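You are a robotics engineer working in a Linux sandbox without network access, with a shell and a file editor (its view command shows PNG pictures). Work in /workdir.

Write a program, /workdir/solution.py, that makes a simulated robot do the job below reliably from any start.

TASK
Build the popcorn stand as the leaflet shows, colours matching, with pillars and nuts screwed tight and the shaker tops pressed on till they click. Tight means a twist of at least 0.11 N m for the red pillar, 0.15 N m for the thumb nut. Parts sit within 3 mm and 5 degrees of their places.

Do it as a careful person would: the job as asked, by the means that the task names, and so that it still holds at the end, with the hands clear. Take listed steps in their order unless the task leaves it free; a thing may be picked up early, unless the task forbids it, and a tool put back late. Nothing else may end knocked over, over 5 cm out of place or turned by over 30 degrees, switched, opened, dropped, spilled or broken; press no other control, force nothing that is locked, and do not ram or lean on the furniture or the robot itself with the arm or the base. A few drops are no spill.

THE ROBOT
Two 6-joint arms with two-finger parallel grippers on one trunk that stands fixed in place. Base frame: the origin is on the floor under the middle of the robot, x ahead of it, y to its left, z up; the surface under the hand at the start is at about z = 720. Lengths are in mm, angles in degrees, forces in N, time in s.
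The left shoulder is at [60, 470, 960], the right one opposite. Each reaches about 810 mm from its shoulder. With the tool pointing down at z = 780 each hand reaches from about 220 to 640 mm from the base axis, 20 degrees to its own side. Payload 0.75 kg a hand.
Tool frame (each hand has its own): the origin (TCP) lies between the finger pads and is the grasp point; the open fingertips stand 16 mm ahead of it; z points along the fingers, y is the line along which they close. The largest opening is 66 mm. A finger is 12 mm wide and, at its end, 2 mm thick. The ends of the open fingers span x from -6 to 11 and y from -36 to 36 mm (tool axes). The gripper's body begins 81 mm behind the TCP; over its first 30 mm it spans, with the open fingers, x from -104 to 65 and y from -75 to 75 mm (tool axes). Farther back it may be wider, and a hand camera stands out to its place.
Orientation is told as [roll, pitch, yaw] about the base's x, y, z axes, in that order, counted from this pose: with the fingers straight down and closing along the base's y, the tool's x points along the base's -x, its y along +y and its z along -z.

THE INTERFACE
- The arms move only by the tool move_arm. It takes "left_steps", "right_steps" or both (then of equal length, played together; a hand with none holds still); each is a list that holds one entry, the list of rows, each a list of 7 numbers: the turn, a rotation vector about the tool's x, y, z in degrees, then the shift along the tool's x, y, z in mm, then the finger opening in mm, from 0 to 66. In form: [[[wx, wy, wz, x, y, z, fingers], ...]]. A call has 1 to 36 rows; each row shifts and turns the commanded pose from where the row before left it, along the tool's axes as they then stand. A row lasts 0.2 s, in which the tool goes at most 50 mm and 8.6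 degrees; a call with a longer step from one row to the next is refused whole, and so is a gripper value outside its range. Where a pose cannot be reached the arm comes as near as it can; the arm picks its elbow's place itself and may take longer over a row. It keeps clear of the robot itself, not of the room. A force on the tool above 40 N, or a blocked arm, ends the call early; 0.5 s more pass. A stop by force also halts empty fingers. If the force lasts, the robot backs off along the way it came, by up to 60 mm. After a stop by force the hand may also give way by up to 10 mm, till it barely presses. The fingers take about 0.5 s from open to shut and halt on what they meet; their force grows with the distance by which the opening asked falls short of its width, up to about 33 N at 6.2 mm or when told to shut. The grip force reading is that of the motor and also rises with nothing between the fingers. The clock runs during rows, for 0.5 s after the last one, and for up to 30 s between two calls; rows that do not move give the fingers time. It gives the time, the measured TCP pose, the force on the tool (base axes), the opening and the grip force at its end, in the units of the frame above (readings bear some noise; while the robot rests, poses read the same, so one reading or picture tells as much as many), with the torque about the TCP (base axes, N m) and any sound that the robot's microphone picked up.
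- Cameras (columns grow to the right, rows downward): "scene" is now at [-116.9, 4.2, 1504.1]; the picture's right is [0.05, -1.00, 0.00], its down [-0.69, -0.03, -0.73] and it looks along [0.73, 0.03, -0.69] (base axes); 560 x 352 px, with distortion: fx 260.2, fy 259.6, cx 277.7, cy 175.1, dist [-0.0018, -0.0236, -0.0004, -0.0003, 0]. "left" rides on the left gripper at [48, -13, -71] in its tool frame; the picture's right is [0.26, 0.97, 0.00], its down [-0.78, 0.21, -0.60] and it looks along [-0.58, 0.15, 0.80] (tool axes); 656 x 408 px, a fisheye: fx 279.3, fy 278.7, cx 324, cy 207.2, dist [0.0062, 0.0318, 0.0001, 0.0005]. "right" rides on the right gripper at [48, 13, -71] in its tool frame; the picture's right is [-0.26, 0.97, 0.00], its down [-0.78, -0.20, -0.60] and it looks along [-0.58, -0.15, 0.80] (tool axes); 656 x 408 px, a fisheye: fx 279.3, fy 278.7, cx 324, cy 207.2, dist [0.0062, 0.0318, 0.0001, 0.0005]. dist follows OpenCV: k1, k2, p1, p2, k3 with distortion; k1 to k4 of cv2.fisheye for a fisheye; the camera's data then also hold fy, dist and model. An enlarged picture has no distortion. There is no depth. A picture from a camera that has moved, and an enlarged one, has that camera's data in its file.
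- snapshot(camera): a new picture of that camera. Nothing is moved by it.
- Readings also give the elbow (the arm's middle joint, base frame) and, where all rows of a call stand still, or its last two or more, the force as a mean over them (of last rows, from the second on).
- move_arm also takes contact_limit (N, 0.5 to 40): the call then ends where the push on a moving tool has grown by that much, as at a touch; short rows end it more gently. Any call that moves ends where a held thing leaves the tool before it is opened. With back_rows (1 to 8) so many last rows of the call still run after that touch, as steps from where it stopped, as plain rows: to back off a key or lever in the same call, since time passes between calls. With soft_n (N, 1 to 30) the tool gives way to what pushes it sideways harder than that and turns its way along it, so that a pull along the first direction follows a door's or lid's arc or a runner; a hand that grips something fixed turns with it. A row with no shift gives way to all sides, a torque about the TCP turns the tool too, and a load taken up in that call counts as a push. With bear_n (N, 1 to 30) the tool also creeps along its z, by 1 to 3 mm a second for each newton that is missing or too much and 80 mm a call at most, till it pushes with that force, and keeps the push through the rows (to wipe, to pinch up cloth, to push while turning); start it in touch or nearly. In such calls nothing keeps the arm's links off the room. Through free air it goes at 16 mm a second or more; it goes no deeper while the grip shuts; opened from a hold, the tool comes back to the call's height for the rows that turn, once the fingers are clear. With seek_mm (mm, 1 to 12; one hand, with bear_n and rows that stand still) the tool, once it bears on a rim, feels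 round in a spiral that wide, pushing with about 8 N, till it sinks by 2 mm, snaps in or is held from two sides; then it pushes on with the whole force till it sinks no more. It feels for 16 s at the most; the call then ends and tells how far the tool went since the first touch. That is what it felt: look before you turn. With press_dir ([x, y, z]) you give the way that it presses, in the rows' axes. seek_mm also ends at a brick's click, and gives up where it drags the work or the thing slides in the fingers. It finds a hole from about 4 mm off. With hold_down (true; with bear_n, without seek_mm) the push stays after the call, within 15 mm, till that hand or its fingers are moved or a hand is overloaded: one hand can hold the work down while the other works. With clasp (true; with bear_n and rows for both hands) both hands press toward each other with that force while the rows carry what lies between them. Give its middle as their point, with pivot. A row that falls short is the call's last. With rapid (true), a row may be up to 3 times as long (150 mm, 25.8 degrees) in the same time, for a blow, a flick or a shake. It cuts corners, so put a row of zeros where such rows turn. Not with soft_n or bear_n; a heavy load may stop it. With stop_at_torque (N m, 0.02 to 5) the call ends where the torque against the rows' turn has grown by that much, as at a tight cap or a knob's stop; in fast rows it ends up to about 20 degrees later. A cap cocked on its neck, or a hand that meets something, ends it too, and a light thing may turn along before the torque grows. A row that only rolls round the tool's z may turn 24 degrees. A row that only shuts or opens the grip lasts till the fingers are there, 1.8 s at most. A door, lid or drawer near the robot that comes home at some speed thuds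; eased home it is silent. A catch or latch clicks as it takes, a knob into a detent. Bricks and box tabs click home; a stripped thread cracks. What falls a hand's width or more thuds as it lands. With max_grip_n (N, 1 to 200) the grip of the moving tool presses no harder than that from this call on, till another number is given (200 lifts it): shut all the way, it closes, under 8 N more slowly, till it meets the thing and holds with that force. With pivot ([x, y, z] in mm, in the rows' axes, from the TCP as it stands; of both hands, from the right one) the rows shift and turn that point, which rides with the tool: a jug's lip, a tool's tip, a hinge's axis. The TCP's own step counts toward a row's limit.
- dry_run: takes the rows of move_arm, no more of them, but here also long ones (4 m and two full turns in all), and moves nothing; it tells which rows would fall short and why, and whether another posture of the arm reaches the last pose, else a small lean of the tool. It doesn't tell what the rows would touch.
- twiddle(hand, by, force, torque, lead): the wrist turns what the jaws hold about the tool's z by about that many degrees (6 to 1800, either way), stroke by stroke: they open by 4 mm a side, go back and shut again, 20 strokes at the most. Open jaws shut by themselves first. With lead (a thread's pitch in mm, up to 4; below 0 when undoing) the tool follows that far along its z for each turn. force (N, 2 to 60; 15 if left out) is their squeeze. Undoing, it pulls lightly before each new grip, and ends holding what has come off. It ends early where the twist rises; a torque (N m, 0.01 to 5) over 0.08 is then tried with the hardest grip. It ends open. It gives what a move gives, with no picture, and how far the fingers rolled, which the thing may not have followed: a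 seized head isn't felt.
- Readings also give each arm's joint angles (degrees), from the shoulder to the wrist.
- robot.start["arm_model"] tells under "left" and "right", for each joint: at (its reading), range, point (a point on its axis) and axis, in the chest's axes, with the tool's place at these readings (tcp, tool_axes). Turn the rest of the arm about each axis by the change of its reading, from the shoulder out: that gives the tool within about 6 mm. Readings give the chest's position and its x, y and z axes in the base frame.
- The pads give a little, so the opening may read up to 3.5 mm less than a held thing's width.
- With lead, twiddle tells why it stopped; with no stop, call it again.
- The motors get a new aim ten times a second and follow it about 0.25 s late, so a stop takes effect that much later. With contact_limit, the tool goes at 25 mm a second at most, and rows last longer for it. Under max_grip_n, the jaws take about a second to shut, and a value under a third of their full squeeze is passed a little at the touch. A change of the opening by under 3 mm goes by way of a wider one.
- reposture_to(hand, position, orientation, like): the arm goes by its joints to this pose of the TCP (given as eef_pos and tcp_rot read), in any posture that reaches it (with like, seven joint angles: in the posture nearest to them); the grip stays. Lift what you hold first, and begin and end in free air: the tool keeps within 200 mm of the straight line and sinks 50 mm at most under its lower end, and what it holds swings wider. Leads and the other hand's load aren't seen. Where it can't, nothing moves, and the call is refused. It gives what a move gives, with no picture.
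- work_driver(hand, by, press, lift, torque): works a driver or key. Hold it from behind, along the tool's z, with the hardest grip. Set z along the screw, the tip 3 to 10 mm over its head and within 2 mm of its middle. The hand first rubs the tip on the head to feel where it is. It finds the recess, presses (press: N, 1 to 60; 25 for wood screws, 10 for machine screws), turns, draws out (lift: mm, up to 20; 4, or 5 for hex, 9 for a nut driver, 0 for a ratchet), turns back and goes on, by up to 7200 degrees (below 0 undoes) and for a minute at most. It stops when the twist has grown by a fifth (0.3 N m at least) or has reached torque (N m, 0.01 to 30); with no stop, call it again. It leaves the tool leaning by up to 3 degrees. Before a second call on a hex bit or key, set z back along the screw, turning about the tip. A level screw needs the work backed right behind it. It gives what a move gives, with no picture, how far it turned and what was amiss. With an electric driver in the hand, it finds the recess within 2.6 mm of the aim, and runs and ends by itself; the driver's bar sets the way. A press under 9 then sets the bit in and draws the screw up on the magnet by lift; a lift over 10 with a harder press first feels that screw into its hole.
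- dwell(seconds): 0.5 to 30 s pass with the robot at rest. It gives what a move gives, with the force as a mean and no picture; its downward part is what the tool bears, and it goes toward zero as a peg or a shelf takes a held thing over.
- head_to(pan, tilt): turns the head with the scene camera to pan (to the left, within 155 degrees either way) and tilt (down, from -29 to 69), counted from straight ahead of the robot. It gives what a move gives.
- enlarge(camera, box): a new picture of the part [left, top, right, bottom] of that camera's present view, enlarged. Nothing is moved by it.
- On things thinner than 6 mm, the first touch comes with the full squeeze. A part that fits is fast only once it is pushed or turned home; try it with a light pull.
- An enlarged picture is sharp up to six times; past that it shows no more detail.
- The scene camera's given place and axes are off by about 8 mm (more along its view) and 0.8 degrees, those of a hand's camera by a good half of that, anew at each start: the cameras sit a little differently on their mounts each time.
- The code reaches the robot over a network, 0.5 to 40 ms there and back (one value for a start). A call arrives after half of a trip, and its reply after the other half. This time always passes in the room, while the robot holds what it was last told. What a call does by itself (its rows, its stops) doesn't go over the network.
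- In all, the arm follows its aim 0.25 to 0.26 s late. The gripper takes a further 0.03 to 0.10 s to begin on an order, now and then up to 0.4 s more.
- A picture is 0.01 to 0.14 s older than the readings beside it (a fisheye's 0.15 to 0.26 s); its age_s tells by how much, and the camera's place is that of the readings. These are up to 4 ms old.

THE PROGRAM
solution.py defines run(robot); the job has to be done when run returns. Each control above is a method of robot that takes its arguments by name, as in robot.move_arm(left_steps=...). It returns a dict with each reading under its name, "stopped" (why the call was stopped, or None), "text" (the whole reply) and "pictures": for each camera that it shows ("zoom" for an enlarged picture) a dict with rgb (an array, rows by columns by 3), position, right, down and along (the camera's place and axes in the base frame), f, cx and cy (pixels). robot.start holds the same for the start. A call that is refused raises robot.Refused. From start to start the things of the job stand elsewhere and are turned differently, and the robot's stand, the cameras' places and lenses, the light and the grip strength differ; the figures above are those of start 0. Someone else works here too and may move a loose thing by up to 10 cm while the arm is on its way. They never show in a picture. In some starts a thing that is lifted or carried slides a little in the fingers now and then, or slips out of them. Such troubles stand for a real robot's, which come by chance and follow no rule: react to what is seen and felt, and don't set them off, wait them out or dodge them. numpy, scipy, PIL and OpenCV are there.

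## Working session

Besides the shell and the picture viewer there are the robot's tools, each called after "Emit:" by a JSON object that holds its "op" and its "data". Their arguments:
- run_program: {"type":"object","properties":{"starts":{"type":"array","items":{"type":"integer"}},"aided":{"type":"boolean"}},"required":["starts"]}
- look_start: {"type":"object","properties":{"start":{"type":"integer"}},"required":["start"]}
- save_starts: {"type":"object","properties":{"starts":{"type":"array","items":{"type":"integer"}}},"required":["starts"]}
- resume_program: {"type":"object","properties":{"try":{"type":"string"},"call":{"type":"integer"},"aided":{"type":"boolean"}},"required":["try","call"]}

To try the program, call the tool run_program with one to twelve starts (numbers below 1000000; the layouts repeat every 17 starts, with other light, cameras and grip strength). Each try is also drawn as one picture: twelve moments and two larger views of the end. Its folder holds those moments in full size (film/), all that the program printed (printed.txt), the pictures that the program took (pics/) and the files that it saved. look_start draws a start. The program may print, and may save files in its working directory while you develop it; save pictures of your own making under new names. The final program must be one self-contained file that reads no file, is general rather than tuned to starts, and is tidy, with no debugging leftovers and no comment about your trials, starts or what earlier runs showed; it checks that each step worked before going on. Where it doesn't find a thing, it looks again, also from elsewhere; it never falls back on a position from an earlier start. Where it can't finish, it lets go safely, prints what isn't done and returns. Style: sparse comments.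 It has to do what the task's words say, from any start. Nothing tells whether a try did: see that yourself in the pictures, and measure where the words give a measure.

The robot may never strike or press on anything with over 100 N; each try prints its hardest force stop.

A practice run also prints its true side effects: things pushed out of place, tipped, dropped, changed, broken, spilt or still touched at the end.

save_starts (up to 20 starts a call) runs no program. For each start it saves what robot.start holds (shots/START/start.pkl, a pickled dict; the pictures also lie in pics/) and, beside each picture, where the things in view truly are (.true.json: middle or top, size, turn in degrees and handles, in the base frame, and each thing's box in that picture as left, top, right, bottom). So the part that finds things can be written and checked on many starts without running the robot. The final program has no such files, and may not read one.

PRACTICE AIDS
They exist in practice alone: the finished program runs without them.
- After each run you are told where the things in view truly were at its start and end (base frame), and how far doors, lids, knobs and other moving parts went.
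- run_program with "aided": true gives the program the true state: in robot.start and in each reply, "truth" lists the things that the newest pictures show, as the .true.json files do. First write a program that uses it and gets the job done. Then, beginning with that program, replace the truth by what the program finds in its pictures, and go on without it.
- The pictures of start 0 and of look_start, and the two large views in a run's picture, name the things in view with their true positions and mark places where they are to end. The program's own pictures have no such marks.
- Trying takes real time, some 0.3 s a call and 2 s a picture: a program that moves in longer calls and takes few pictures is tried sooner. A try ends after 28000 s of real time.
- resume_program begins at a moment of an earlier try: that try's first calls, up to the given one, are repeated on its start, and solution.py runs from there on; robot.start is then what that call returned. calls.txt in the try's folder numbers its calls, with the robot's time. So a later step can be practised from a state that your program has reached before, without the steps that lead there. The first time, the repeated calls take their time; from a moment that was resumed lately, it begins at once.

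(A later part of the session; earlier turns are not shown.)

```bash
cd /workdir && cat src/c_vision.py
```

```text
# ------------------------------------------------------------------ vision

def sample(image, uv):
    flat = np.float32(uv).reshape(-1, 2)
    padded = np.resize(flat, (len(flat) // 512 + 1, 512, 2))
    values = cv2.remap(image, padded, None, cv2.INTER_LINEAR).reshape(-1, *image.shape[2:])
    return values[:len(flat)].reshape(*uv.shape[:-1], *image.shape[2:])


def blur(image, sigma):
    return cv2.GaussianBlur(image, (0, 0), sigma)


def ramp(value, low, high):
    return np.clip((value - low) / (high - low), 0, 1)


class View:
    """A picture with its camera; channels are log brightness and two colour ratios."""

    def __init__(self, picture, eye, R, hidden=None):
        self.eye, self.R, self.rgb = eye, R, picture['rgb']
        self.focus = vec(picture['f'], picture.get('fy', picture['f']))
        self.centre = vec(picture['cx'], picture['cy'])
        self.fisheye = picture['dist'] if picture.get('model') == 'fisheye' else None
        r, g, b = cv2.split(np.log(blur(np.float32(self.rgb), 0.7) + 8))
        self.image = cv2.merge([(r + g + b) / 3, 2.5 * (r - g), 1.5 * (b - g)])
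        self.mask = np.ones_like(r) if hidden is None else np.float32(~hidden)
        if self.fisheye is not None:
            v, u = np.indices(r.shape)
            self.mask *= np.hypot(u - self.centre[0], v - self.centre[1]) < 1.13 * self.focus[0]
        self.mask[[0, -1]] = self.mask[:, [0, -1]] = 0
        self.mask = cv2.erode(self.mask, np.ones((5, 5)))
        gx, gy = (cv2.Sobel(blur(self.image, 0.8), -1, *d) / 8 for d in ((1, 0), (0, 1)))
        flow = cv2.merge([(gx * gx - gy * gy).sum(2), 2 * (gx * gy).sum(2)])
        self.faint = 0.008 + 1.5 * np.sqrt(np.median(norm(flow)[self.mask > 0]))
        self.flow = np.float32(flow / (norm(flow)[..., None] + self.faint ** 2))

    def project(self, P, eye=None, R=None):
        d = (P - (self.eye if eye is None else eye)) @ (self.R if R is None else R)
        if self.fisheye is None:
            return d[..., :2] / np.maximum(d[..., 2:], 1) * self.focus + self.centre
        r = np.hypot(d[..., :1], d[..., 1:2]) + 1e-9
        a = np.arctan2(r, d[..., 2:])
        bent = a * np.polyval([*self.fisheye[::-1], 1], np.minimum(a * a, 2))
        return d[..., :2] * (bent / r) * self.focus + self.centre

    def normals(self, points, ways):
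        uv = self.project(points)
        along = unit(self.project(points + 0.1 * ways) - uv)
        return uv, along[..., ::-1] * [1, -1]

    def cover(self, points):
        """Leaves the convex hull of these points out of all fits."""
        hull = cv2.convexHull(np.int32(self.project(points)))
        cv2.fillConvexPoly(self.mask, hull, 0)
        cv2.polylines(self.mask, [hull], True, 0, 9)

    @cached_property
    def fields(self):
        return {sigma: blur(self.flow * self.mask[..., None], sigma) for sigma in (1.5, 3)}

    def scale(self, P):
        """Roughly the pixels per mm at P."""
        return self.focus[0] / (norm(P - self.eye) if self.fisheye is not None
                                else (P - self.eye) @ self.R[:, 2])

    def agreement(self, sigma, points, ways, moved):
        """How well edges run along an outline, for each moved copy of its points."""
        n = self.normals(points, ways)[1]
        doubled = np.float32(np.c_[n[:, 0] ** 2 - n[:, 1] ** 2, 2 * n[:, 0] * n[:, 1]])
        return sample(self.fields[sigma], self.project(moved)).reshape(len(moved), -1) @ doubled.ravel()

    def match(self, points, ways, reach):
        """Finds an edge across each outline point: points, pixels, normals, weights."""
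        shown = sample(self.mask, self.project(points)) > 0.99
        points = points[shown]
        uv, n = self.normals(points, ways[shown])
        steps = np.arange(-reach - 1, reach + 1.01, 0.5)
        across = uv[:, None] + n[:, None] * steps[:, None]
        along = n[:, None, ::-1] * [1.5, -1.5]
        strip = sum(sample(self.image, across + k * along) for k in (-1, 0, 1)) / 3
        G = norm(strip[:, 2:] - strip[:, :-2])
        a, b, c, steps = G[:, :-2], G[:, 1:-1], G[:, 2:], steps[2:-2]
        doubled = np.c_[n[:, 0] ** 2 - n[:, 1] ** 2, 2 * n[:, 0] * n[:, 1]]
        aligned = (unit(sample(self.flow, across[:, 2:-2])) * doubled[:, None]).sum(2)
        strength = b * b / (b * b + self.faint ** 2) * ramp(aligned, 0.2, 0.8)
        strength *= (b >= a) & (b > c) & (sample(self.mask, across[:, 2:-2]) > 0.99)
        liked = strength * b ** 0.3 * np.exp(-0.5 * (steps / reach) ** 2)
        best = np.arange(len(points)), liked.argmax(1)
        bend = np.minimum(a[best] - 2 * b[best] + c[best], -1e-9)
        offset = steps[best[1]] + 0.25 * np.clip((a[best] - c[best]) / bend, -1, 1)
        return points, uv + n * offset[:, None], n, strength[best]

    @cached_property
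    def colours(self):
        """How much each pixel looks red, yellow, blue or like varnished wood."""
        red, blue = self.image[..., 1] / 2.5, self.image[..., 2] / 1.5
        red = red - np.clip(np.median(red[self.mask > 0]) - 0.08, -0.1, 0.1)
        blue = blue - np.clip(np.median(blue[self.mask > 0]) + 0.18, -0.12, 0.12)
        maps = {'red': ramp(red, 0.25, 0.5) * ramp(red + 1.5 * blue, 0, 0.2),
                'yellow': ramp(-blue - 0.5 * red, 0.4, 0.6) * ramp(-blue - 2 * red, -0.05, 0.15),
                'blue': ramp(blue - red, 0.3, 0.5) * ramp(blue, 0.08, 0.2),
                'wood': ramp(red, 0.14, 0.28) * ramp(-blue - red, -0.2, -0.05)}
        maps['wood'] *= 1 - maps['yellow']
        return {name: np.float32(image * self.mask) for name, image in maps.items()}


def overhead(views):
    """Blends pictures taken from one place into a view straight down, a pixel a mm."""
    (x0, y0), (x1, y1) = AREA[0] - [50, 100], AREA[1] + [130, 50]
    eye, height = views[0].eye, TABLE + 15
    P = grid(np.arange(x1, x0, -1), np.arange(y1, y0, -1), [height]).reshape(int(x1 - x0), -1, 3)
    rgb, total = np.zeros(P.shape), np.zeros(P.shape[:2])
    for view in views:
        uv = view.project(P)
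        weight = np.maximum(np.minimum(uv, vec(*view.mask.shape[::-1]) - 1 - uv), 0).prod(2)
        rgb[weight > 0] += sample(view.rgb, uv[weight > 0]) * weight[weight > 0, None]
        total += weight
    picture = {'rgb': np.uint8(rgb / (total[..., None] + 1e-9) + 0.5),
               'f': eye[2] - height, 'cx': y1 - eye[1], 'cy': x1 - eye[0]}
    return View(picture, eye, np.c_[-Y, -X, -Z], hidden=total == 0)


def adjust(misses, weights, x, spread, scale):
    """Robust least squares for parameters that are 0 within `spread` beforehand."""
    for _ in range(2):
        r = misses(x)
        J = np.array([misses(x + step) - r for step in 1e-3 * np.eye(len(x))]).T / 1e-3
        change = np.zeros(len(x))
        for _ in range(5):
            w = weights / (1 + ((r + J @ change) / scale) ** 2)
            change = -np.linalg.solve(J.T @ (w[:, None] * J) + np.diag(spread ** -2.0),
                                      J.T @ (w * r) + x / spread ** 2)
        x = x + change
    return x


def off_edge(view, found, P=None, eye=None, R=None):
    points, pixels, normals, _ = found
    return ((view.project(points if P is None else P, eye, R) - pixels) * normals).sum(1)


def likeness(thing, views, others=()):
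    """The share of a thing's visible outline that lies on edges in the pictures."""
    good = count = 0
    for view in views:
        found = view.match(*thing.outline(view.eye, others), 2)
        slack = max(0.8, 0.5 * view.scale(thing.middle))
        good += (found[3] * ramp(-abs(off_edge(view, found)) / slack, -1.5, -0.75)).sum()
        count += len(found[0])
    return good / max(count, 25)


def fit(thing, views, spread, others=(), frame=np.eye(3), pivot=None, tries=400):
    """Fits a thing's outline to pictures.

    `spread` tells how far it may shift along and turn about the axes of `frame`.
    Gives the fitted thing and its likeness.
    """
    spread = np.maximum(vec(*spread), 1e-3)
    pivot = thing.middle if pivot is None else pivot

    def turned(x):
        return rot(x[..., 3:] @ frame.T)

    def moved(P, x):
        shift = pivot + x[..., :3] @ frame.T
        return (P - pivot) @ np.swapaxes(turned(x), -1, -2) + shift[..., None, :]

    def posed(x):
        return thing.at(moved(thing.p[None], x)[0], turned(x) @ thing.R)

    x = np.zeros(6)
    outlines = [thing.outline(view.eye, others) for view in views]
    if tries:
        outlines = [(P[::len(P) // 100 + 1], T[::len(P) // 100 + 1]) for P, T in outlines]
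        random, scatter = np.random.default_rng(0), np.diag(spread ** 2)
        for sigma, rounds in ((3, (4, 2, 1)), (1.5, (1, 1, 1, 1))):
            for more in rounds:
                xs = x + random.standard_normal((more * tries, 6)) @ np.linalg.cholesky(scatter).T
                score = sum(view.agreement(sigma, P, T, moved(P, xs))
                            for view, (P, T) in zip(views, outlines))
                best = xs[np.argsort(0.05 * norm(xs / spread) ** 2 - score)[:20]]
                x, scatter = best[0], (best - best[0]).T @ (best - best[0]) / 20
    for reach in (4, 3, 2, 1.5):
        now = posed(x)
        found = [view.match(*now.outline(view.eye, others), reach) for view in views]
        before = [thing.place(now.local(f[0])) for f in found]

        def misses(x):
            return np.concatenate([off_edge(view, f, moved(P, x))
                                   for view, f, P in zip(views, found, before)])
        x = adjust(misses, np.concatenate([f[3] for f in found]), x, spread, reach / 4)
    return posed(x), likeness(posed(x), views, others)


def clearest(views, thing, count, others=()):
    """The pictures that show a thing largest and most nearly whole."""
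    def worth(view):
        return sample(view.mask, view.project(thing.cloud)).mean() ** 2 * view.scale(thing.middle)
    views = [view for view in sorted(views, key=worth)[::-1][:count + 2] if worth(view) > 0.2]
    if others:
        views.sort(key=lambda view: -worth(view) * shown(thing, view, others))
    return views[:count]


def shown(thing, view, others):
    points = thing.outline(view.eye, others)[0]
    return sample(view.mask, view.project(points)).sum() / len(thing.outline(view.eye)[0])


def scan(views, poses, places, sigma, keep, tints=None):
    """The likeliest few of all the poses, each with its middle tried over all places."""
    hits, tiles = [], np.floor(places[:, :2] / (35 * sigma)) @ [1000, 1]
    for tile in np.unique(tiles):
        here = places[tiles == tile]
        shifts = (here - here.mean(0))[:, None]
        moved = [pose.at(pose.p + here.mean(0) - pose.middle * [1, 1, 0]) for pose in poses]
        used = clearest(views, moved[0], 3)
        for pose in moved:
            score = np.zeros(len(here))
            for view in used:
                P, T = pose.outline(view.eye)
                P, T = P[::len(P) // 100 + 1], T[::len(P) // 100 + 1]
                score += view.agreement(sigma, P, T, P + shifts) / len(P) / len(used)
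                if tints:
                    score += 0.3 * painted(pose, view, tints[view], shifts) / len(used)
            hits.append((score.max(), pose.at(pose.p + shifts[score.argmax(), 0])))
    best = []
    for _, pose in sorted(hits, key=lambda hit: -hit[0]):
        if len(best) < keep and all(norm(pose.cloud - b.cloud).max() > 10 * sigma for b in best):
            best.append(pose)
    return best


def painted(thing, view, tint, shifts=0):
    """How much of a round thing's coloured surface shows that colour."""
    shape = thing.shape
    spots = thing.place(shape.paint[shape.shows(shape.paint, thing.local(view.eye))])
    share = sample(tint, view.project(spots + shifts)).sum(-1) / max(len(spots), 1)
    return np.minimum(share / (0.3 if shape is TUB else 0.5), 1)


def rested(thing, floor):
    return thing.at(thing.p + Z * (floor - thing.cloud[:, 2].min()))


def lying(shape, yaw):
    """The turn of a round thing on its side, with its top toward `yaw`."""
    (r0, z0), (r1, z1) = shape.profile[:2]
    return rz(yaw) @ ry(heading(vec(r1 - r0, z1 - z0)))


def find_plate(view, thing, yaws, low, high):
    places = grid(*map(np.arange, low, high, (5, 5)), [0])
    poses = [thing.at(thing.p, rz(yaw) @ thing.R) for yaw in yaws]
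    fits = [fit(pose, [view], (4, 4, 0.5, 0, 0, 2), tries=100)[0]
            for pose in scan([view], poses, places, 3, 6)]
    fits = [fit(pose, [view], (4, 4, 4, 0.5, 0.5, 1), tries=0) for pose in fits]
    return max(fits, key=lambda f: f[1])


def find_flat(views, thing, known, area):
    """Looks for a flat part that is turned about as it was, or else lies any way round."""
    places = grid(*map(np.arange, *area, (4, 4)), [0])
    best = fit(thing, views, leeway(thing, known, 5), known, tries=150)
    kept = [thing.at(thing.p, rz(yaw) @ thing.R) for yaw in range(-40, 41, 4)]
    fallen = [rested(thing.at(thing.p, rz(yaw)), TABLE + 4) for yaw in range(0, 360, 5)]
    for poses in (kept, fallen):
        for pose in scan(views[:1], poses, places, 3, 4) if best[1] < 0.5 else ():
            found = fit(pose, views, (4, 4, 4, 1, 1, 2), known, tries=100)
            if found[1] > best[1] and shown(found[0], views[0], known) > 0.5:
                best = found
    return best


def find_round(views, thing, known, area=AREA):
    """Looks for a round part, standing or lying, that is none of the known things."""
    places = grid(*map(np.arange, *area, (2, 2)), [0])
    places[:, 2] = floor_under(places, known)
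    tints, lit = {}, False
    for view in views:
        tint = tints[view] = view.colours[thing.colour].copy()
        for other in known:
            if other.colour == thing.colour and (other.middle - view.eye) @ view.R[:, 2] > 0:
                cv2.fillConvexPoly(tint, cv2.convexHull(np.int32(view.project(other.cloud))), 0)
        middles = view.project(places + Z * min(thing.shape.top / 2, 30))
        lit |= sample(blur(tint, 10), middles) > 0.04
    places = places[lit]
    for other in known:
        places = places[other.distance(places + 12 * Z) > 2]
    best = thing, 0
    for turns, odds in (([np.eye(3)], 1), (lying(thing.shape, np.arange(0, 360, 12)), 0.8)):
        poses = [rested(thing.at(thing.p, R), 0) for R in turns]
        for pose in scan(views, poses, places, 1.5, 4, tints):
            for floor in floors_near(pose, known):
                sight = pose.middle - views[0].eye
                guess = pose.at(pose.p + sight * (rested(pose, floor).p - pose.p)[2] / sight[2])
                found, score = fit(guess, views, leeway(pose, known, 3), known, tries=80)
                colour = max(painted(found, view, tints[view]) for view in views)
                share = max(shown(found, view, known) for view in views)
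                score *= odds * min(1.5 * colour, 1) * min(2 * share, 1)
                if score > best[1] and all(other.distance(found.middle) > 3 for other in known):
                    best = found, score
        if best[1] > 0.7:
            break
    return best


def floors_near(thing, known):
    ring = raised(circle(0, 0, thing.shape.radius + 3, 12), 0)
    return np.unique(floor_under(thing.middle + ring, known))


def leeway(thing, known, shift):
    """How far a part at rest may be from where it is thought to be."""
    if isinstance(thing.shape, Plate):
        return shift, shift, 1.5, 1, 1, 2
    lean = 1 if len(floors_near(thing, known)) == 1 else 14 if thing.shape.top < 30 else 4
    return shift, shift, 1.5, lean, lean, 5 if thing.tilt > 10 else 0


def floor_under(P, known):
    """The height of the table, or of the board or base, under these points."""
    floor = np.full(P.shape[:-1], TABLE)
    for other in known:
        if other.shape in (BOARD, BASE):
            x, y, _ = np.moveaxis(other.local(P * [1, 1, 0] + TABLE * Z), -1, 0)
            floor = np.where(other.shape.whole.distance(x, y) < 0, TABLE + other.shape.top, floor)
    return floor


def hand_view(arm, picture):
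    view = View(picture, *arm.camera(arm.raw, arm.errors))
    for side in (-1, 1):
        for z in range(16, -64, -10):
            view.cover(finger(vec(z + 1, z - 10), arm.width, side) @ arm.R.T + arm.p)
    return view


ARM_ERRORS = vec(1.5, 1.5, 1.5, 3, 3, 3, 4, 4, 5, 0.4, 0.4, 0.3, 5, 5, 5, 0.8, 0.8, 0.01)


def calibrate(arms, shots, top, base):
    """Fits the errors of both arms and of the scene camera to their pictures of the base.

    Gives the base, the scene camera's error and the likeness in each hand picture.
    """
    spread = np.r_[ARM_ERRORS, ARM_ERRORS, 8, 8, 8, 0.8, 0.8, 0.8, 30, 30, 0.1, 0.01, 0.01, 3]
    views, told = [view for _, _, view in shots] + [top], (top.eye, top.R)
    level = base.at(vec(*base.p[:2], TABLE), rz(heading(base.R[:, 0])))

    def cameras(x):
        hands = [arm.camera(raw, x[18 * arms.index(arm):][:18]) for arm, raw, _ in shots]
        return hands + [(told[0] + x[36:39], rot(x[39:42]) @ told[1])]

    def placed(x):
        return level.at(level.p + x[42:45], rot(x[45:]) @ level.R)

    x = np.zeros(48)
    for doubt, scales in ((3.5, (40, 15, 6, 2, 1)), (1, (4, 2, 1)), (0, (0.5,)), (0, (0.4,))):
        seen = [fit(base, [view], doubt * vec(4, 4, 4, 1, 1, 1), pivot=view.eye, tries=200)
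                if doubt else (base, likeness(base, [view])) for view in views[:-1]] + [(base, 1)]
        found = [view.match(*pose.outline(view.eye), 2) for view, (pose, _) in zip(views, seen)]
        points = [pose.local(f[0]) for f, (pose, _) in zip(found, seen)]
        weights = np.concatenate([f[3] * score ** 4 for f, (_, score) in zip(found, seen)])

        def misses(x):
            now = placed(x)
            return np.concatenate([off_edge(view, f, now.place(P), *camera)
                                   for view, f, P, camera in zip(views, found, points, cameras(x))])
        for scale in scales:
            x = adjust(misses, weights / max(scale, 1) ** 2, x, spread, scale)
        for view, camera in zip(views, cameras(x)):
            view.eye, view.R = camera
        base = placed(x)
        log('   calib', vec(*[s for _, s in seen]))
    for arm, errors in zip(arms, x[:36].reshape(2, 18)):
        arm.correct(errors)
        log('   errors', errors)
    log('   scene', x[36:42])
    return base, x[36:42], vec(*[likeness(base, [view]) for view in views[:-1]])


def round_parts():
    parts = [Thing(f'{colour} {name}', shape, colour=colour) for name, shape in
             (('tub', TUB), ('shaker', SHAKER), ('top', TOP)) for colour in POCKETS]
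    return parts + [Thing(f'{which} {name}', shape, colour=colour) for name, shape, colour in
                    (('pillar', PILLAR, 'red'), ('nut', NUT, 'wood')) for which in ('first', 'second')]


def find_fixtures(view):
    """Finds the rack and the sign, the two boards and the leaflet."""
    def find(name, shape, height, lean, low, high):
        thing, score = find_plate(view, Thing(name, shape, Z * (TABLE + height), rx(lean)),
                                  range(-102, -77, 4), low, high)
        log('   found', name, thing.p.round(), round(heading(thing.R[:, 0]), 1), round(score, 2))
        return thing
    rack = find('rack', RACK, 25, 0, (420, 60), (700, 440))
    left = fit(Thing('left board', BOARD, vec(*rack.p[:2], TABLE), rz(heading(rack.R[:, 0]))),
               [view], (3, 3, 0, 0, 0, 1), [rack], tries=50)[0]
    sign = find('sign', SIGN, 9, 90, left.p[:2] + [70, -50], left.p[:2] + [150, 50])
    right = find('right board', BOARD, 0, 0, (450, -520), (660, -180))
    middle = (left.p[1] + right.p[1]) / 2
    leaflet = find('leaflet', LEAFLET, 0, 64, (720, middle - 20), (850, middle + 20))
    sign.colour, rack.colour = 'red', 'wood'
    holder = Thing('holder', Block(-30, -10, 0, 30, 10, 18), sign.p, rz(heading(sign.R[:, 0])))
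    ribs = Thing('ribs', Block(-36, -50, 9, 36, 50, 24), left.p, left.R)
    wall = Thing('wall', Block(-500, -100, 0, 1500, 0, 2000), Y * (middle - 590))
    return [rack, sign, left, right, leaflet, holder, ribs, wall,
            Thing('table', Block(100, -1000, 0, 1000, 1000, TABLE)),
            Thing('trunk', Block(-300, -600, 0, 175, 600, 830))]
```

```bash
cd /workdir && cat src/d_plan.py
```

```text
# ---------------------------------------------------------------- planning

Grasp = namedtuple('Grasp', 'held opening width force cost')
Choice = namedtuple('Choice', 'cost arm grasp thing')
FLOORS = ('table', 'left board', 'right board')
HAND_BALLS = np.array([(x, y, -86, 14) for x in (-10, 10) for y in range(-66, 67, 22)] + [
    (56, -15, -81, 19), (35, -10, -88, 13), (-12, 0, -117, 32), (-55, 0, -125, 22),
    (-80, 0, -120, 22), (-100, 0, -114, 22), (0, 0, -160, 40), (0, 0, -200, 45)], float)


def hand_balls(arm, opening, held):
    """The hand and what it holds as rows of x, y, z and radius."""
    heights = (16, 10, 3, -5, -14, -24, -35, -45, -60, -75)
    points = [finger(heights, opening, side, (-1, 0, 1)) for side in (-1, 1)]
    points += [held.cloud] if held else []
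    return np.vstack([raised(np.vstack(points), 0), HAND_BALLS * [1, arm.sign, 1, 1]])


def gaps(arm, p, R, opening, things, held=None):
    """For each pose of the tool, how near the hand comes to any of the things."""
    balls = hand_balls(arm, opening, held)
    P = p[:, None] + balls[:, :3] @ np.swapaxes(R, 1, 2)
    gap = np.full(len(p), 60.0)
    for thing in things:
        near = thing.distance(p - 80 * R[..., 2]) < 230
        if near.any():
            gap[near] = np.minimum(gap[near], (thing.distance(P[near]) - balls[:, 3]).min(1))
    return gap


def tool_pose(held, p, R):
    """Where the tool is when the thing that it holds is at (p, R)."""
    R = R @ held.R.T
    return p - R @ held.p, R


def grasps(thing, final):
    """The ways to hold a thing, best first; final ones are fit for mounting it."""
    shape, ways = thing.shape, []

    def add(place, R, depth, opening, width, cost, force=200, across=PAD_X):
        held = thing.at(np.zeros(3), np.eye(3)).within(place - R @ vec(across, 0, depth), R)
        ways.append(Grasp(held, opening, width, force, cost))

    flips = DOWN @ rz([0, 180])
    if shape is BASE:
        for x, lean, flip in product((-33, 33), range(-40, 41, 10), flips):
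            add(vec(x, POCKET_Y, 14.5 + abs(lean) / 10), rz(90) @ ry(lean) @ flip,
                16, 50, 27, abs(lean) / 12)
    elif shape is RACK:
        for flip in flips:
            add(vec(-33, 0, 4), rz(90) @ flip, 10, 35, 11, 0)
    elif shape is SIGN:
        for lean, depth, flip in product((50, 55, 60), (6, 17.8), flips):
            add(vec(0, 37, 0), rx(lean - 90) @ rz(90) @ flip, depth, OPEN, 59,
                (lean - 50) / 30 + depth / 6)
    elif shape is TUB and thing.tilt < 45:
        for lean, flip in product([0] if final else range(-70, 71, 5), flips):
            add(vec(0, 27.6, 76), rx(-5.4) @ ry(lean) @ flip, 8, 36, 1, abs(lean) / 30, 15)
    else:
        height, opening, width = {PILLAR: (29, 46, 24), NUT: (12, 46, 24), TOP: (11, 58, 37),
                                  SHAKER: (33, 58, 37), TUB: (48, OPEN, 49)}[shape]
        for lean, depth in product([0] if final else range(-175, 181, 5), (8, 10.5)):
            add(Z * height, ry(lean) @ DOWN, depth, opening, width,
                abs(lean) / 30 + (depth - 8) / 3, 15 if shape is TUB else 200, PAD_X if lean else 0)
    return sorted(ways, key=lambda grasp: grasp.cost)


def rests(shape):
    """The turns in which a part is put down, the preferred one first."""
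    if isinstance(shape, Plate):
        return [(np.eye(3), range(0, 360, 15))]
    return [(np.eye(3), (0,)), (lying(shape, 180), (-30, 0, 30))]


class Planner:
    """Knows where things are and finds poses and paths between them."""

    def __init__(self, arms):
        self.arms = self.left, self.right = arms
        self.things = {}
        self.keep_out = []

    def note(self, *things):
        self.things.update((thing.name, thing) for thing in things)

    def others(self, *names):
        return [thing for name, thing in self.things.items() if name not in names]

    def choose(self, arm, grasp, thing, shifts=np.zeros((1, 3)), costs=0.0, yaws=(0,),
               roll=None, skip=()):
        """The best way for the hand to be on a thing, shifted and turned; None if none."""
        spins = np.arange(0, 360, 10) if isinstance(thing.shape, Round) else [0]
        turns = (rz(yaws)[:, None] @ thing.R @ rz(spins)).reshape(-1, 3, 3)
        axes = turns @ grasp.held.R.T
        turns = turns[(axes[:, 2, 2] < -0.3) & (abs(axes[:, 2, 1]) < 0.72)]
        M = np.tile(turns, (len(shifts), 1, 1))
        P = np.repeat(thing.middle + shifts, len(turns), 0) - M @ thing.shape.middle
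        p, R = tool_pose(grasp.held, P, M)
        q = arm.inverse(p, R)
        cost = np.repeat(costs + np.zeros(len(shifts)), len(turns)) + grasp.cost
        cost += 6 * abs(R[:, 2, 1]) + 2 * (1 + R[:, 2, 2]) + ~arm.reaches(q, 6)
        cost += abs(q[:, 5] - arm.q[5]) / 400 if roll is None else abs(q[:, 5] - roll) / 60
        fine = np.flatnonzero(arm.reaches(q, 2) & arm.reaches(arm.inverse(p + 15 * Z, R)))
        fine = fine[np.argsort(cost[fine])[:120]]
        if not len(fine):
            return None
        p, R, P, M, cost = p[fine], R[fine], P[fine], M[fine], cost[fine]
        solids, back = self.others(thing.name, *FLOORS, *skip), -R[..., 2]
        gap = np.min([gaps(arm, p + way, R, grasp.opening, solids)
                      for way in (0, 25 * back, 55 * back, 25 * Z, 55 * Z)], 0)
        low = gaps(arm, p, R, grasp.opening, [self.things[name] for name in FLOORS])
        own = gaps(arm, -np.outer([0, 8, 16, 25], Z), np.tile(np.eye(3), (4, 1, 1)),
                   grasp.opening, [grasp.held]).min()
        cost += np.maximum(16 - gap, 0) ** 2 / 40
        cost[(gap < 3) | (low < (-1 if thing.shape is SIGN else 1.2)) | (own < 0.9)] = np.inf
        i = cost.argmin()
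        return Choice(cost[i], arm, grasp, thing.at(P[i], M[i])) if cost[i] < np.inf else None

    def ways_to_take(self, arms, thing, final=False, skip=()):
        ways = [self.choose(arm, grasp, thing, skip=skip)
                for arm in arms for grasp in grasps(thing, final)]
        return sorted(filter(None, ways), key=lambda way: way.cost)

    def way_to_put(self, arm, grasp, taker, turn, yaws=(0,)):
        """The best free place, within easy reach of `taker`, to put a thing down so turned."""
        thing = rested(grasp.held.at(np.zeros(3), turn), 0)
        thing = thing.at(thing.p - thing.middle * [1, 1, 0])
        radius = norm(thing.cloud[:, :2]).max()
        P = grid(range(280, 640, 15), range(-620, 540, 15), [0])
        floors = floor_under(P[:, None] + raised(circle(0, 0, radius + 8, 12), 0), self.others())
        P[:, 2] = floors.max(1)
        room = np.min([other.distance(P + 15 * Z) - radius for other in
                       self.others(thing.name, *FLOORS) + self.keep_out], 0)
        reach = norm((P - taker.origin)[:, :2])
        fine = (np.ptp(floors, axis=1) == 0) & (room > 22) & (reach > 250) & (reach < 565)
        costs = np.maximum(70 - room, 0) / 20 + abs(reach - 400) / 300
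        drop = 7 * Z if thing.shape is SIGN else 0
        return self.choose(arm, grasp, thing, P[fine] + drop, costs[fine], yaws)

    def way_to_shift(self, thing, taker, skip=()):
        """How to take a thing and put it down where it is easier for `taker` to get."""
        takes = self.ways_to_take(self.arms, thing, skip=skip)
        for turn, yaws in rests(thing.shape):
            best = np.inf, None
            for take in takes:
                if take.cost + take.grasp.cost < best[0] - 0.7:
                    put = self.way_to_put(take.arm, take.grasp, taker, turn, yaws)
                    if put and take.cost + put.cost < best[0]:
                        best = take.cost + put.cost, (take, put)
            if best[1]:
                return best[1]
        return None

    def route(self, arm, goal, margin=28.0):
        """Joint angles that lead up, over everything and down to the goal."""
        (a, A), (b, B) = arm.forward(arm.q), arm.forward(goal)
        solids, balls = self.others(), hand_balls(arm, arm.opening, arm.held)
        hang = max((balls[:, 3] - balls[:, :3] @ R[2]).max() for R in (A, B))
        least = TABLE + 108 + hang if norm((a - b)[:2]) > 50 else min(a[2], b[2])
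        best = -np.inf, None
        for height in least + np.arange(0, 200, 25):
            up, down = (arm.inverse(np.linspace(p, vec(*p[:2], height), max(int((height - p[2]) / 30) + 2, 2)), R, 12)
                        if height > p[2] + 2 else q[None] for p, R, q in ((a, A, arm.q), (b, B, goal)))
            up, down = (np.clip(q, LOWEST + arm.errors[:6], HIGHEST + arm.errors[:6]) for q in (up, down))
            over = arm.arc(up[-1], down[-1])
            path = np.vstack([up, over, down[-2::-1]])
            gap = gaps(arm, *arm.forward(path), max(arm.opening, arm.width), solids, arm.held)
            wanted = np.full(len(path), min(gap[0], gap[-1], 6) - 2)
            away = np.minimum(*(norm(arm.forward(over)[0] - p) / 2 + g for p, g in ((a, gap[0]), (b, gap[-1]))))
            wanted[len(up):len(up) + len(over)] = np.minimum(away - 5, margin)
            best = max(best, ((gap - wanted).min(), path[1:]), key=lambda option: option[0])
            if best[0] >= 0:
                break
        if best[0] < -4:
            raise Setback('no free way for the arm')
        return best[1]

    def viewpoints(self, arm, target, near, far, slant, margin):
        """Random joint angles from which the hand camera sees the target, and its places."""
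        random, n, gaze = np.random.default_rng(0), 5000, ry(-19) @ Z
        way = unit(random.normal(Z, [slant, slant, 0], (n, 3)))
        R = swing(gaze, -way) @ rot(gaze * random.uniform(-180, 180, (n, 1)))
        eye = target + way * random.uniform(near, far, (n, 1))
        p = eye - R @ (CAMERA * [1, arm.sign, 1])
        q = arm.inverse(p, R)
        fine = arm.reaches(q, 6) & (R[:, 2, 2] < -0.55) & (p[:, 2] > TABLE + 110 + margin) & (p[:, 0] > 250)
        fine[fine] = gaps(arm, p[fine], R[fine], OPEN, self.others(), arm.held) > margin
        if not fine.any():
            raise Setback('no place to look from')
        return q[fine], eye[fine]

    def base_path(self):
        """Poses that lead the base out from between the boards, round, and to the work place."""
        base, yaw = self.things['base'], heading(self.things['base'].R[:, 0])
        middle = np.mean([self.things[name].p[1] for name in FLOORS[1:]])
        turn = wrap(WORK_YAW - yaw)
        marks = [(*base.p[:2], yaw), (*WORK_PLACE, yaw + turn)]
        if abs(turn) > 12:
            marks[1:1] = [(362, middle, yaw), (362, middle, yaw + turn)]
        if marks[-2][0] > WORK_PLACE[0] + 20 and abs(middle - WORK_PLACE[1]) > 30:
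            marks[-1:-1] = [(WORK_PLACE[0], middle, yaw + turn)]
        path = [base]
        for a, b in zip(np.array(marks), np.array(marks[1:])):
            for x, y, yaw in np.linspace(a, b, int(norm((b - a) / [10, 10, 3.5])) + 2)[1:]:
                path.append(base.at(vec(x, y, base.p[2]), rz(yaw)))
        return path


WORK_PLACE, WORK_YAW = vec(320, -25), -90.0
```

```bash
cd /workdir && cat src/e_handle.py; cat src/dbg.py; cat lib.py
```

```text
# ---------------------------------------------------------------- handling

SEEN = 0.42


class Handler(Planner):
    """Looks at things, takes them and puts them down."""

    def __init__(self, robot):
        super().__init__([Arm(robot, 'left'), Arm(robot, 'right')])
        self.robot = robot
        self.scene_error = np.zeros(6)
        self.parts = {thing.name: thing for thing in round_parts()}
        self.sure, self.mounted, self.takers = set(), set(), {}

    def go(self, arm, q, margin=28.0):
        other = self.arms[arm is self.left]
        if norm(other.p - self.rest_place(other)) > 60:
            self.park(other)
        self.move(arm, self.route(arm, q, margin))

    def move(self, arm, path):
        last = path[-2] if len(path) > 1 else arm.q
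        if not arm.follow(np.vstack([path[:-1], 0.3 * last + 0.7 * path[-1], path[-1]])):
            raise Setback(arm.stopped)

    @staticmethod
    def rest_place(arm):
        return vec(250, 430 * arm.sign, 1080)

    def park(self, arm):
        self.move(arm, self.route(arm, arm.inverse(self.rest_place(arm), DOWN)))

    def look(self, arm):
        """A picture of the hand camera, taken when the arm has come to rest."""
        for _ in range(4):
            before = arm.raw
            arm.send([arm.aim])
            if abs(arm.raw - before).max() < 0.15:
                break
        view = hand_view(arm, self.robot.snapshot(camera=arm.side)['pictures'][arm.side])
        log_view(view, arm)
        return view

    def look_at(self, arm, target, count=1, distance=220):
        """Pictures of a place from above, each from another side."""
        q, eyes = self.viewpoints(arm, target, distance, distance + 90, 0.4, 25)
        ways, views = unit(eyes - target), []
        cost = between(ways, Z) / 25 + norm(eyes - target) / 60
        for _ in range(count):
            i = (cost + abs(q - arm.q).max(1) / 90).argmin()
            self.go(arm, q[i])
            views.append(self.look(arm))
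            cost += np.maximum(30 - between(ways, ways[i]), 0) / 5
        return views

    def survey(self):
        """A view of the whole table from the scene camera."""
        for arm in self.arms:
            self.park(arm)
        self.robot.head_to(pan=0, tilt=45)
        self.robot.dwell(seconds=0.5)

        def view(picture):
            return View(picture, picture['position'] + self.scene_error[:3],
                        rot(self.scene_error[3:]) @ camera_axes(picture))

        def starts(values, size, limit):
            low, high = max(values.min(), 0), min(values.max(), limit)
            return np.linspace(low, high - size, int((high - low) / (0.92 * size)) + 1)

        whole = view(self.robot.snapshot(camera='scene')['pictures']['scene'])
        u, v = whole.project(grid(*np.linspace(*AREA, 20).T, [TABLE, TABLE + 90])).T
        high = int(0.55 * np.ptp(v))
        wide, zooms = int(1.6 * high), []
        for top in starts(v, high, whole.mask.shape[0]):
            for left in starts(u[abs(v - top - high / 2) < high / 2], wide, whole.mask.shape[1]):
                box = [int(left), int(top), int(left) + wide, int(top) + high]
                zooms.append(view(self.robot.enlarge(camera='scene', box=box)['pictures']['zoom']))
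        top = overhead(zooms)
        log_view(top, None)
        return top

    def nearest_arm(self, place):
        return self.left if place[1] > 0 else self.right

    def lose(self, thing):
        self.parts[thing.name] = thing
        self.things.pop(thing.name, None)
        self.sure.discard(thing.name)

    def spot(self, views, name, centre=None, reach=0):
        """Searches pictures for a part and notes it; tells whether it was there."""
        thing, known = self.things.get(name) or self.parts[name], self.others(name)
        area = AREA if centre is None else (centre[:2] - reach, centre[:2] + reach)
        if isinstance(thing.shape, Round):
            found, score = find_round(views, thing, known, area)
        else:
            found, score = find_flat(views, thing, known, area)
        log_spot(self, views, thing, known, area, found, score)
        if score > SEEN:
            self.note(found)
        return score > SEEN

    def inspect(self, name, reach=24, count=1):
        """Takes a close look at a part where it was last, and at its neighbours."""
        thing = self.things.get(name) or self.parts[name]
        arm = self.nearest_arm(thing.middle)
        views = self.look_at(arm, thing.middle, count, 170 + reach + thing.shape.size / 2)
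        if not self.spot(views, name, thing.middle, reach):
            self.lose(thing)
            return False
        self.sure.add(name)
        for other in self.others(*self.sure):
            if isinstance(other.shape, Round) and norm(other.middle - thing.middle) < 130:
                if shown(other, views[0], self.others(other.name)) > 0.7:
                    self.spot(views, other.name, other.middle, 24)
        return True

    def locate(self, name):
        """Makes sure where a part is, looking ever farther afield."""
        if name in self.sure or name in self.things and self.inspect(name):
            return self.things[name]
        if self.parts[name].p.any() and self.inspect(name, 130, 2) and self.inspect(name):
            return self.things[name]
        if self.spot([self.survey()], name) and self.inspect(name):
            return self.things[name]
        places = grid((720, 540, 340), (420, 250, 50, -150, -330, -490), [TABLE])
        side = 1 if self.parts[name].shape in (PILLAR, NUT, SIGN, RACK) else -1
        for place in sorted(places, key=lambda place: side * place[1] < 0):
            with suppress(Setback):
                views = self.look_at(self.nearest_arm(place), place, 1, 290)
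                if self.spot(views, name, place, 150) and self.inspect(name, count=2):
                    return self.things[name]
        raise Setback(f'the {name} is nowhere to be seen')

    def refit(self, views, thing, spread, skip=(), **options):
        """Fits a thing anew where it is thought to be; None if it is not there."""
        known = self.others(thing.name, *FLOORS, *skip)
        known += [arm.held.moved(arm.p, arm.R) for arm in self.arms
                  if arm.held and arm.held.name != thing.name]
        found, score = fit(thing, views, spread, known, tries=120, **options)
        log_fit(self, views, thing, spread, known, options, found, score)
        return found if score > 0.33 else None

    def check_hold(self, arm, view):
        """Measures how the part lies in the fingers."""
        found = self.refit([view], arm.held.moved(arm.p, arm.R), (2.5, 0.7, 2.5, 1.5, 5, 1.5),
                           frame=arm.R, pivot=arm.p + 8 * arm.R[:, 2])
        if not found:
            raise Setback(f'the {arm.held.name} is not in the hand as it should be')
        arm.held = found.within(arm.p, arm.R)

    def grip(self, way):
        """Goes to a thing, looks at it on the way in, and shuts the fingers on it."""
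        _, arm, grasp, thing = way
        p, R = tool_pose(grasp.held, thing.p, thing.R)
        arm.opening, views = OPEN, []
        self.go(arm, arm.inverse(p - 65 * R[:, 2], R, 12))
        for back, shift in ((30, 4), (0, 2)):
            views.append(self.look(arm))
            spread = leeway(thing, self.others(), shift)
            found = self.refit(views, thing, spread)
            if not found or likeness(found, views[-1:], self.others(thing.name)) < 0.25:
                self.lose(thing)
                raise Setback(f'the {thing.name} is no longer where it was')
            level = spread[3] <= 1 and thing.shape is not SIGN and found.tilt < 5
            thing = found.at(found.p, swing(found.R[:, 2], Z) @ found.R) if level else found
            p, R = tool_pose(grasp.held, thing.p, thing.R)
            if back:
                arm.slide(p - back * R[:, 2], R, 15)
                arm.settle(p - back * R[:, 2], R, 2, height=4, turn=2)
        self.note(thing)
        self.sure.discard(thing.name)
        arm.fingers(grasp.opening, max_grip_n=grasp.force)
        if not arm.slide(p + Z, R, 8):
            raise Setback(arm.stopped)
        arm.settle(p, R, 0.8, height=1.0, turn=1.5)
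        if norm(arm.p - p) > 5:
            raise Setback(f'the fingers did not get round the {thing.name}')
        arm.fingers(0)
        if not -4 < arm.width - grasp.width < 3:
            arm.fingers(grasp.opening)
            raise Setback(f'the fingers did not shut on the {thing.name}')
        held = thing.within(arm.p, arm.R)
        arm.held, arm.grasp = held.at(held.p + Y * (grasp.held.middle - held.middle)[1]), grasp
        self.lose(thing)

    def take(self, way):
        arm = way.arm
        self.grip(way)
        rise = np.outer([2, 5, 9, 14, 20, 28, 38, 50], Z)
        self.move(arm, arm.inverse(arm.p + rise, np.tile(arm.R, (len(rise), 1, 1)), 12))
        self.check_hold(arm, self.look(arm))

    def release(self, arm):
        """Opens the hand, notes where the part is, and backs away."""
        thing = arm.held.moved(arm.p, arm.R)
        arm.ease()
        arm.fingers(arm.grasp.opening)
        arm.held = None
        self.note(thing)
        self.withdraw(arm)
        return thing

    def withdraw(self, arm):
        back = np.outer([4, 10, 20, 35, 55], -arm.R[:, 2])
        self.move(arm, arm.inverse(arm.p + back, np.tile(arm.R, (len(back), 1, 1)), 12))

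    def put(self, arm, thing):
        """Sets the held thing down in the given pose."""
        p, R = tool_pose(arm.held, thing.p, thing.R)
        self.go(arm, arm.inverse(p + 20 * Z, R, 12))
        arm.slide(p + 4 * Z, R, 6)
        arm.lower(p - 2 * Z, R, push=4.5)
        self.release(arm)

    def set_aside(self, arm, taker):
        """Puts the held thing down at a free place, standing if that can be done."""
        grasp = arm.grasp._replace(held=arm.held)
        for turn, yaws in rests(arm.held.shape):
            way = self.way_to_put(arm, grasp, taker, turn, yaws)
            if way:
                return self.put(arm, way.thing)
        raise Setback(f'there is no place to put the {arm.held.name}')

    def shift(self, name, taker, waiting=()):
        """Moves a part to a handier place, or else first whatever is in its way."""
        thing = self.locate(name)
        way = None if thing.shape is RACK else self.way_to_shift(thing, taker)
        log('  shift', name, way and (way[0].arm.side, round(way[0].cost, 1), way[1].thing.middle.round(), round(way[1].thing.tilt)))
        if way:
            self.take(way[0])
            return self.set_aside(way[0].arm, taker)
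        return self.make_room(thing, lambda skip: self.way_to_shift(thing, taker, skip), waiting)

    def make_room(self, thing, possible, waiting=()):
        """Moves away one of the neighbours without which something would be possible."""
        near = [other for other in self.others(thing.name, *waiting)
                if other.name in self.takers and other.name not in self.mounted
                and other.shape is not RACK and norm(other.middle - thing.middle) < 260]
        names = [other.name for other in sorted(near, key=lambda other: other.middle[0])]
        for skip in [*combinations(names, 1), *combinations(names, 2), names]:
            if skip and possible(skip):
                self.keep_out.append(self.things[skip[0]])
                try:
                    return self.shift(skip[0], self.takers[skip[0]], (thing.name, *waiting))
                finally:
                    self.keep_out.pop()
        self.sure.discard(thing.name)
        raise Setback(f'the {thing.name} cannot be reached')

    def fetch(self, name, seat):
        """Brings a part into the hand that mounts it, held as is needed for that."""
        arm = self.takers[name]

        def ways(skip=()):
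            return [way for way in self.ways_to_take([arm], thing, True, skip)
                    if self.choose(arm, way.grasp, seat)]

        for _ in range(6):
            thing = self.locate(name)
            found = ways()
            if found:
                return self.take(found[0])
            if isinstance(thing.shape, Round):
                self.shift(name, arm)
            else:
                self.make_room(thing, ways)
        raise Setback(f'the {name} cannot be taken')

import pickle, time, sys
LOG = open('log.txt', 'w'); T0 = time.time()
np.set_printoptions(precision=2, suppress=True, linewidth=220)
def log(*a): print(*a, file=LOG, flush=True)
KNOWN = ('stopped', 'text', 't', 'truth', 'pictures', 'chest position', 'chest axes', 'head pan, tilt')
def log_move(A, n):
    r = A.reply; f = sys._getframe(2); names = []
    while f and len(names) < 2:
        if f.f_code.co_name not in ('follow', 'send'): names.append(f.f_code.co_name)
        f = f.f_back
    x = {k: v for k, v in r.items() if k not in KNOWN and not k.startswith(('left_', 'right_')) and 'joints allow' not in k}
    log('    .', A.side[0], '<'.join(names), n, 't', r['t'], 'p', A.p.round(1), 'z', np.degrees(A.R[:2, 2]).round(1), 'q6 %.0f' % A.q[5], 'F', A.force, 'T', A.torque, 'w', A.width, r[A.side + '_grasp_force'], r['stopped'] or '', x or '')
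def truths(A, name=''): return [t for t in A.reply['truth'] if name in t['name']]
def truth(A, *names): log('  truth', [(t['name'], t['centre'], t['yaw'], t['tilt']) for t in A.reply.get('truth', []) if any(n in t['name'] for n in names)])
import os,pickle,types,json,glob,sys,time
for f in sorted(glob.glob('/workdir/src/[a-z]_*.py')): exec(compile(open(f).read(),f,'exec'))
from maps import things as true_things
np.set_printoptions(precision=2, suppress=True, linewidth=220)
def log(*a): print(*a)
def log_move(*a): pass
def pic(f):
    c=json.load(open(f[:-4]+'.json')); c['rgb']=cv2.imread(f)[...,::-1].copy(); return c
def sview(c): return View(c,vec(*c['position']),camera_axes(c))
def zooms(s): return [sview(pic(f)) for f in sorted(glob.glob(glob.glob('/workdir/runs/02[45]_start%d'%s)[0]+'/pics/*zoom.png'))] if s>33 else [sview(c) for c in pickle.load(open('/workdir/runs/005_start%d/survey.pkl'%s,'rb'))[1:7]]
def draw(im,view,thing,col=(0,255,0),others=(),k=1):
    for u in view.project(thing.outline(view.eye,others)[0]): cv2.circle(im,tuple(np.int32(((u+.5)*k-.5).round())),1 if k>1 else 0,col,-1)
def show(ims,cols,k=1,out='/workdir/v/a.png'):
    h=max(i.shape[0] for i in ims); w=max(i.shape[1] for i in ims); M=np.zeros((-(-len(ims)//cols)*h,cols*w,3),np.uint8)
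    for n,i in enumerate(ims): M[n//cols*h:n//cols*h+i.shape[0],n%cols*w:n%cols*w+i.shape[1]]=i
    cv2.imwrite(out,cv2.resize(M[...,::-1],None,fx=k,fy=k,interpolation=cv2.INTER_AREA))
```

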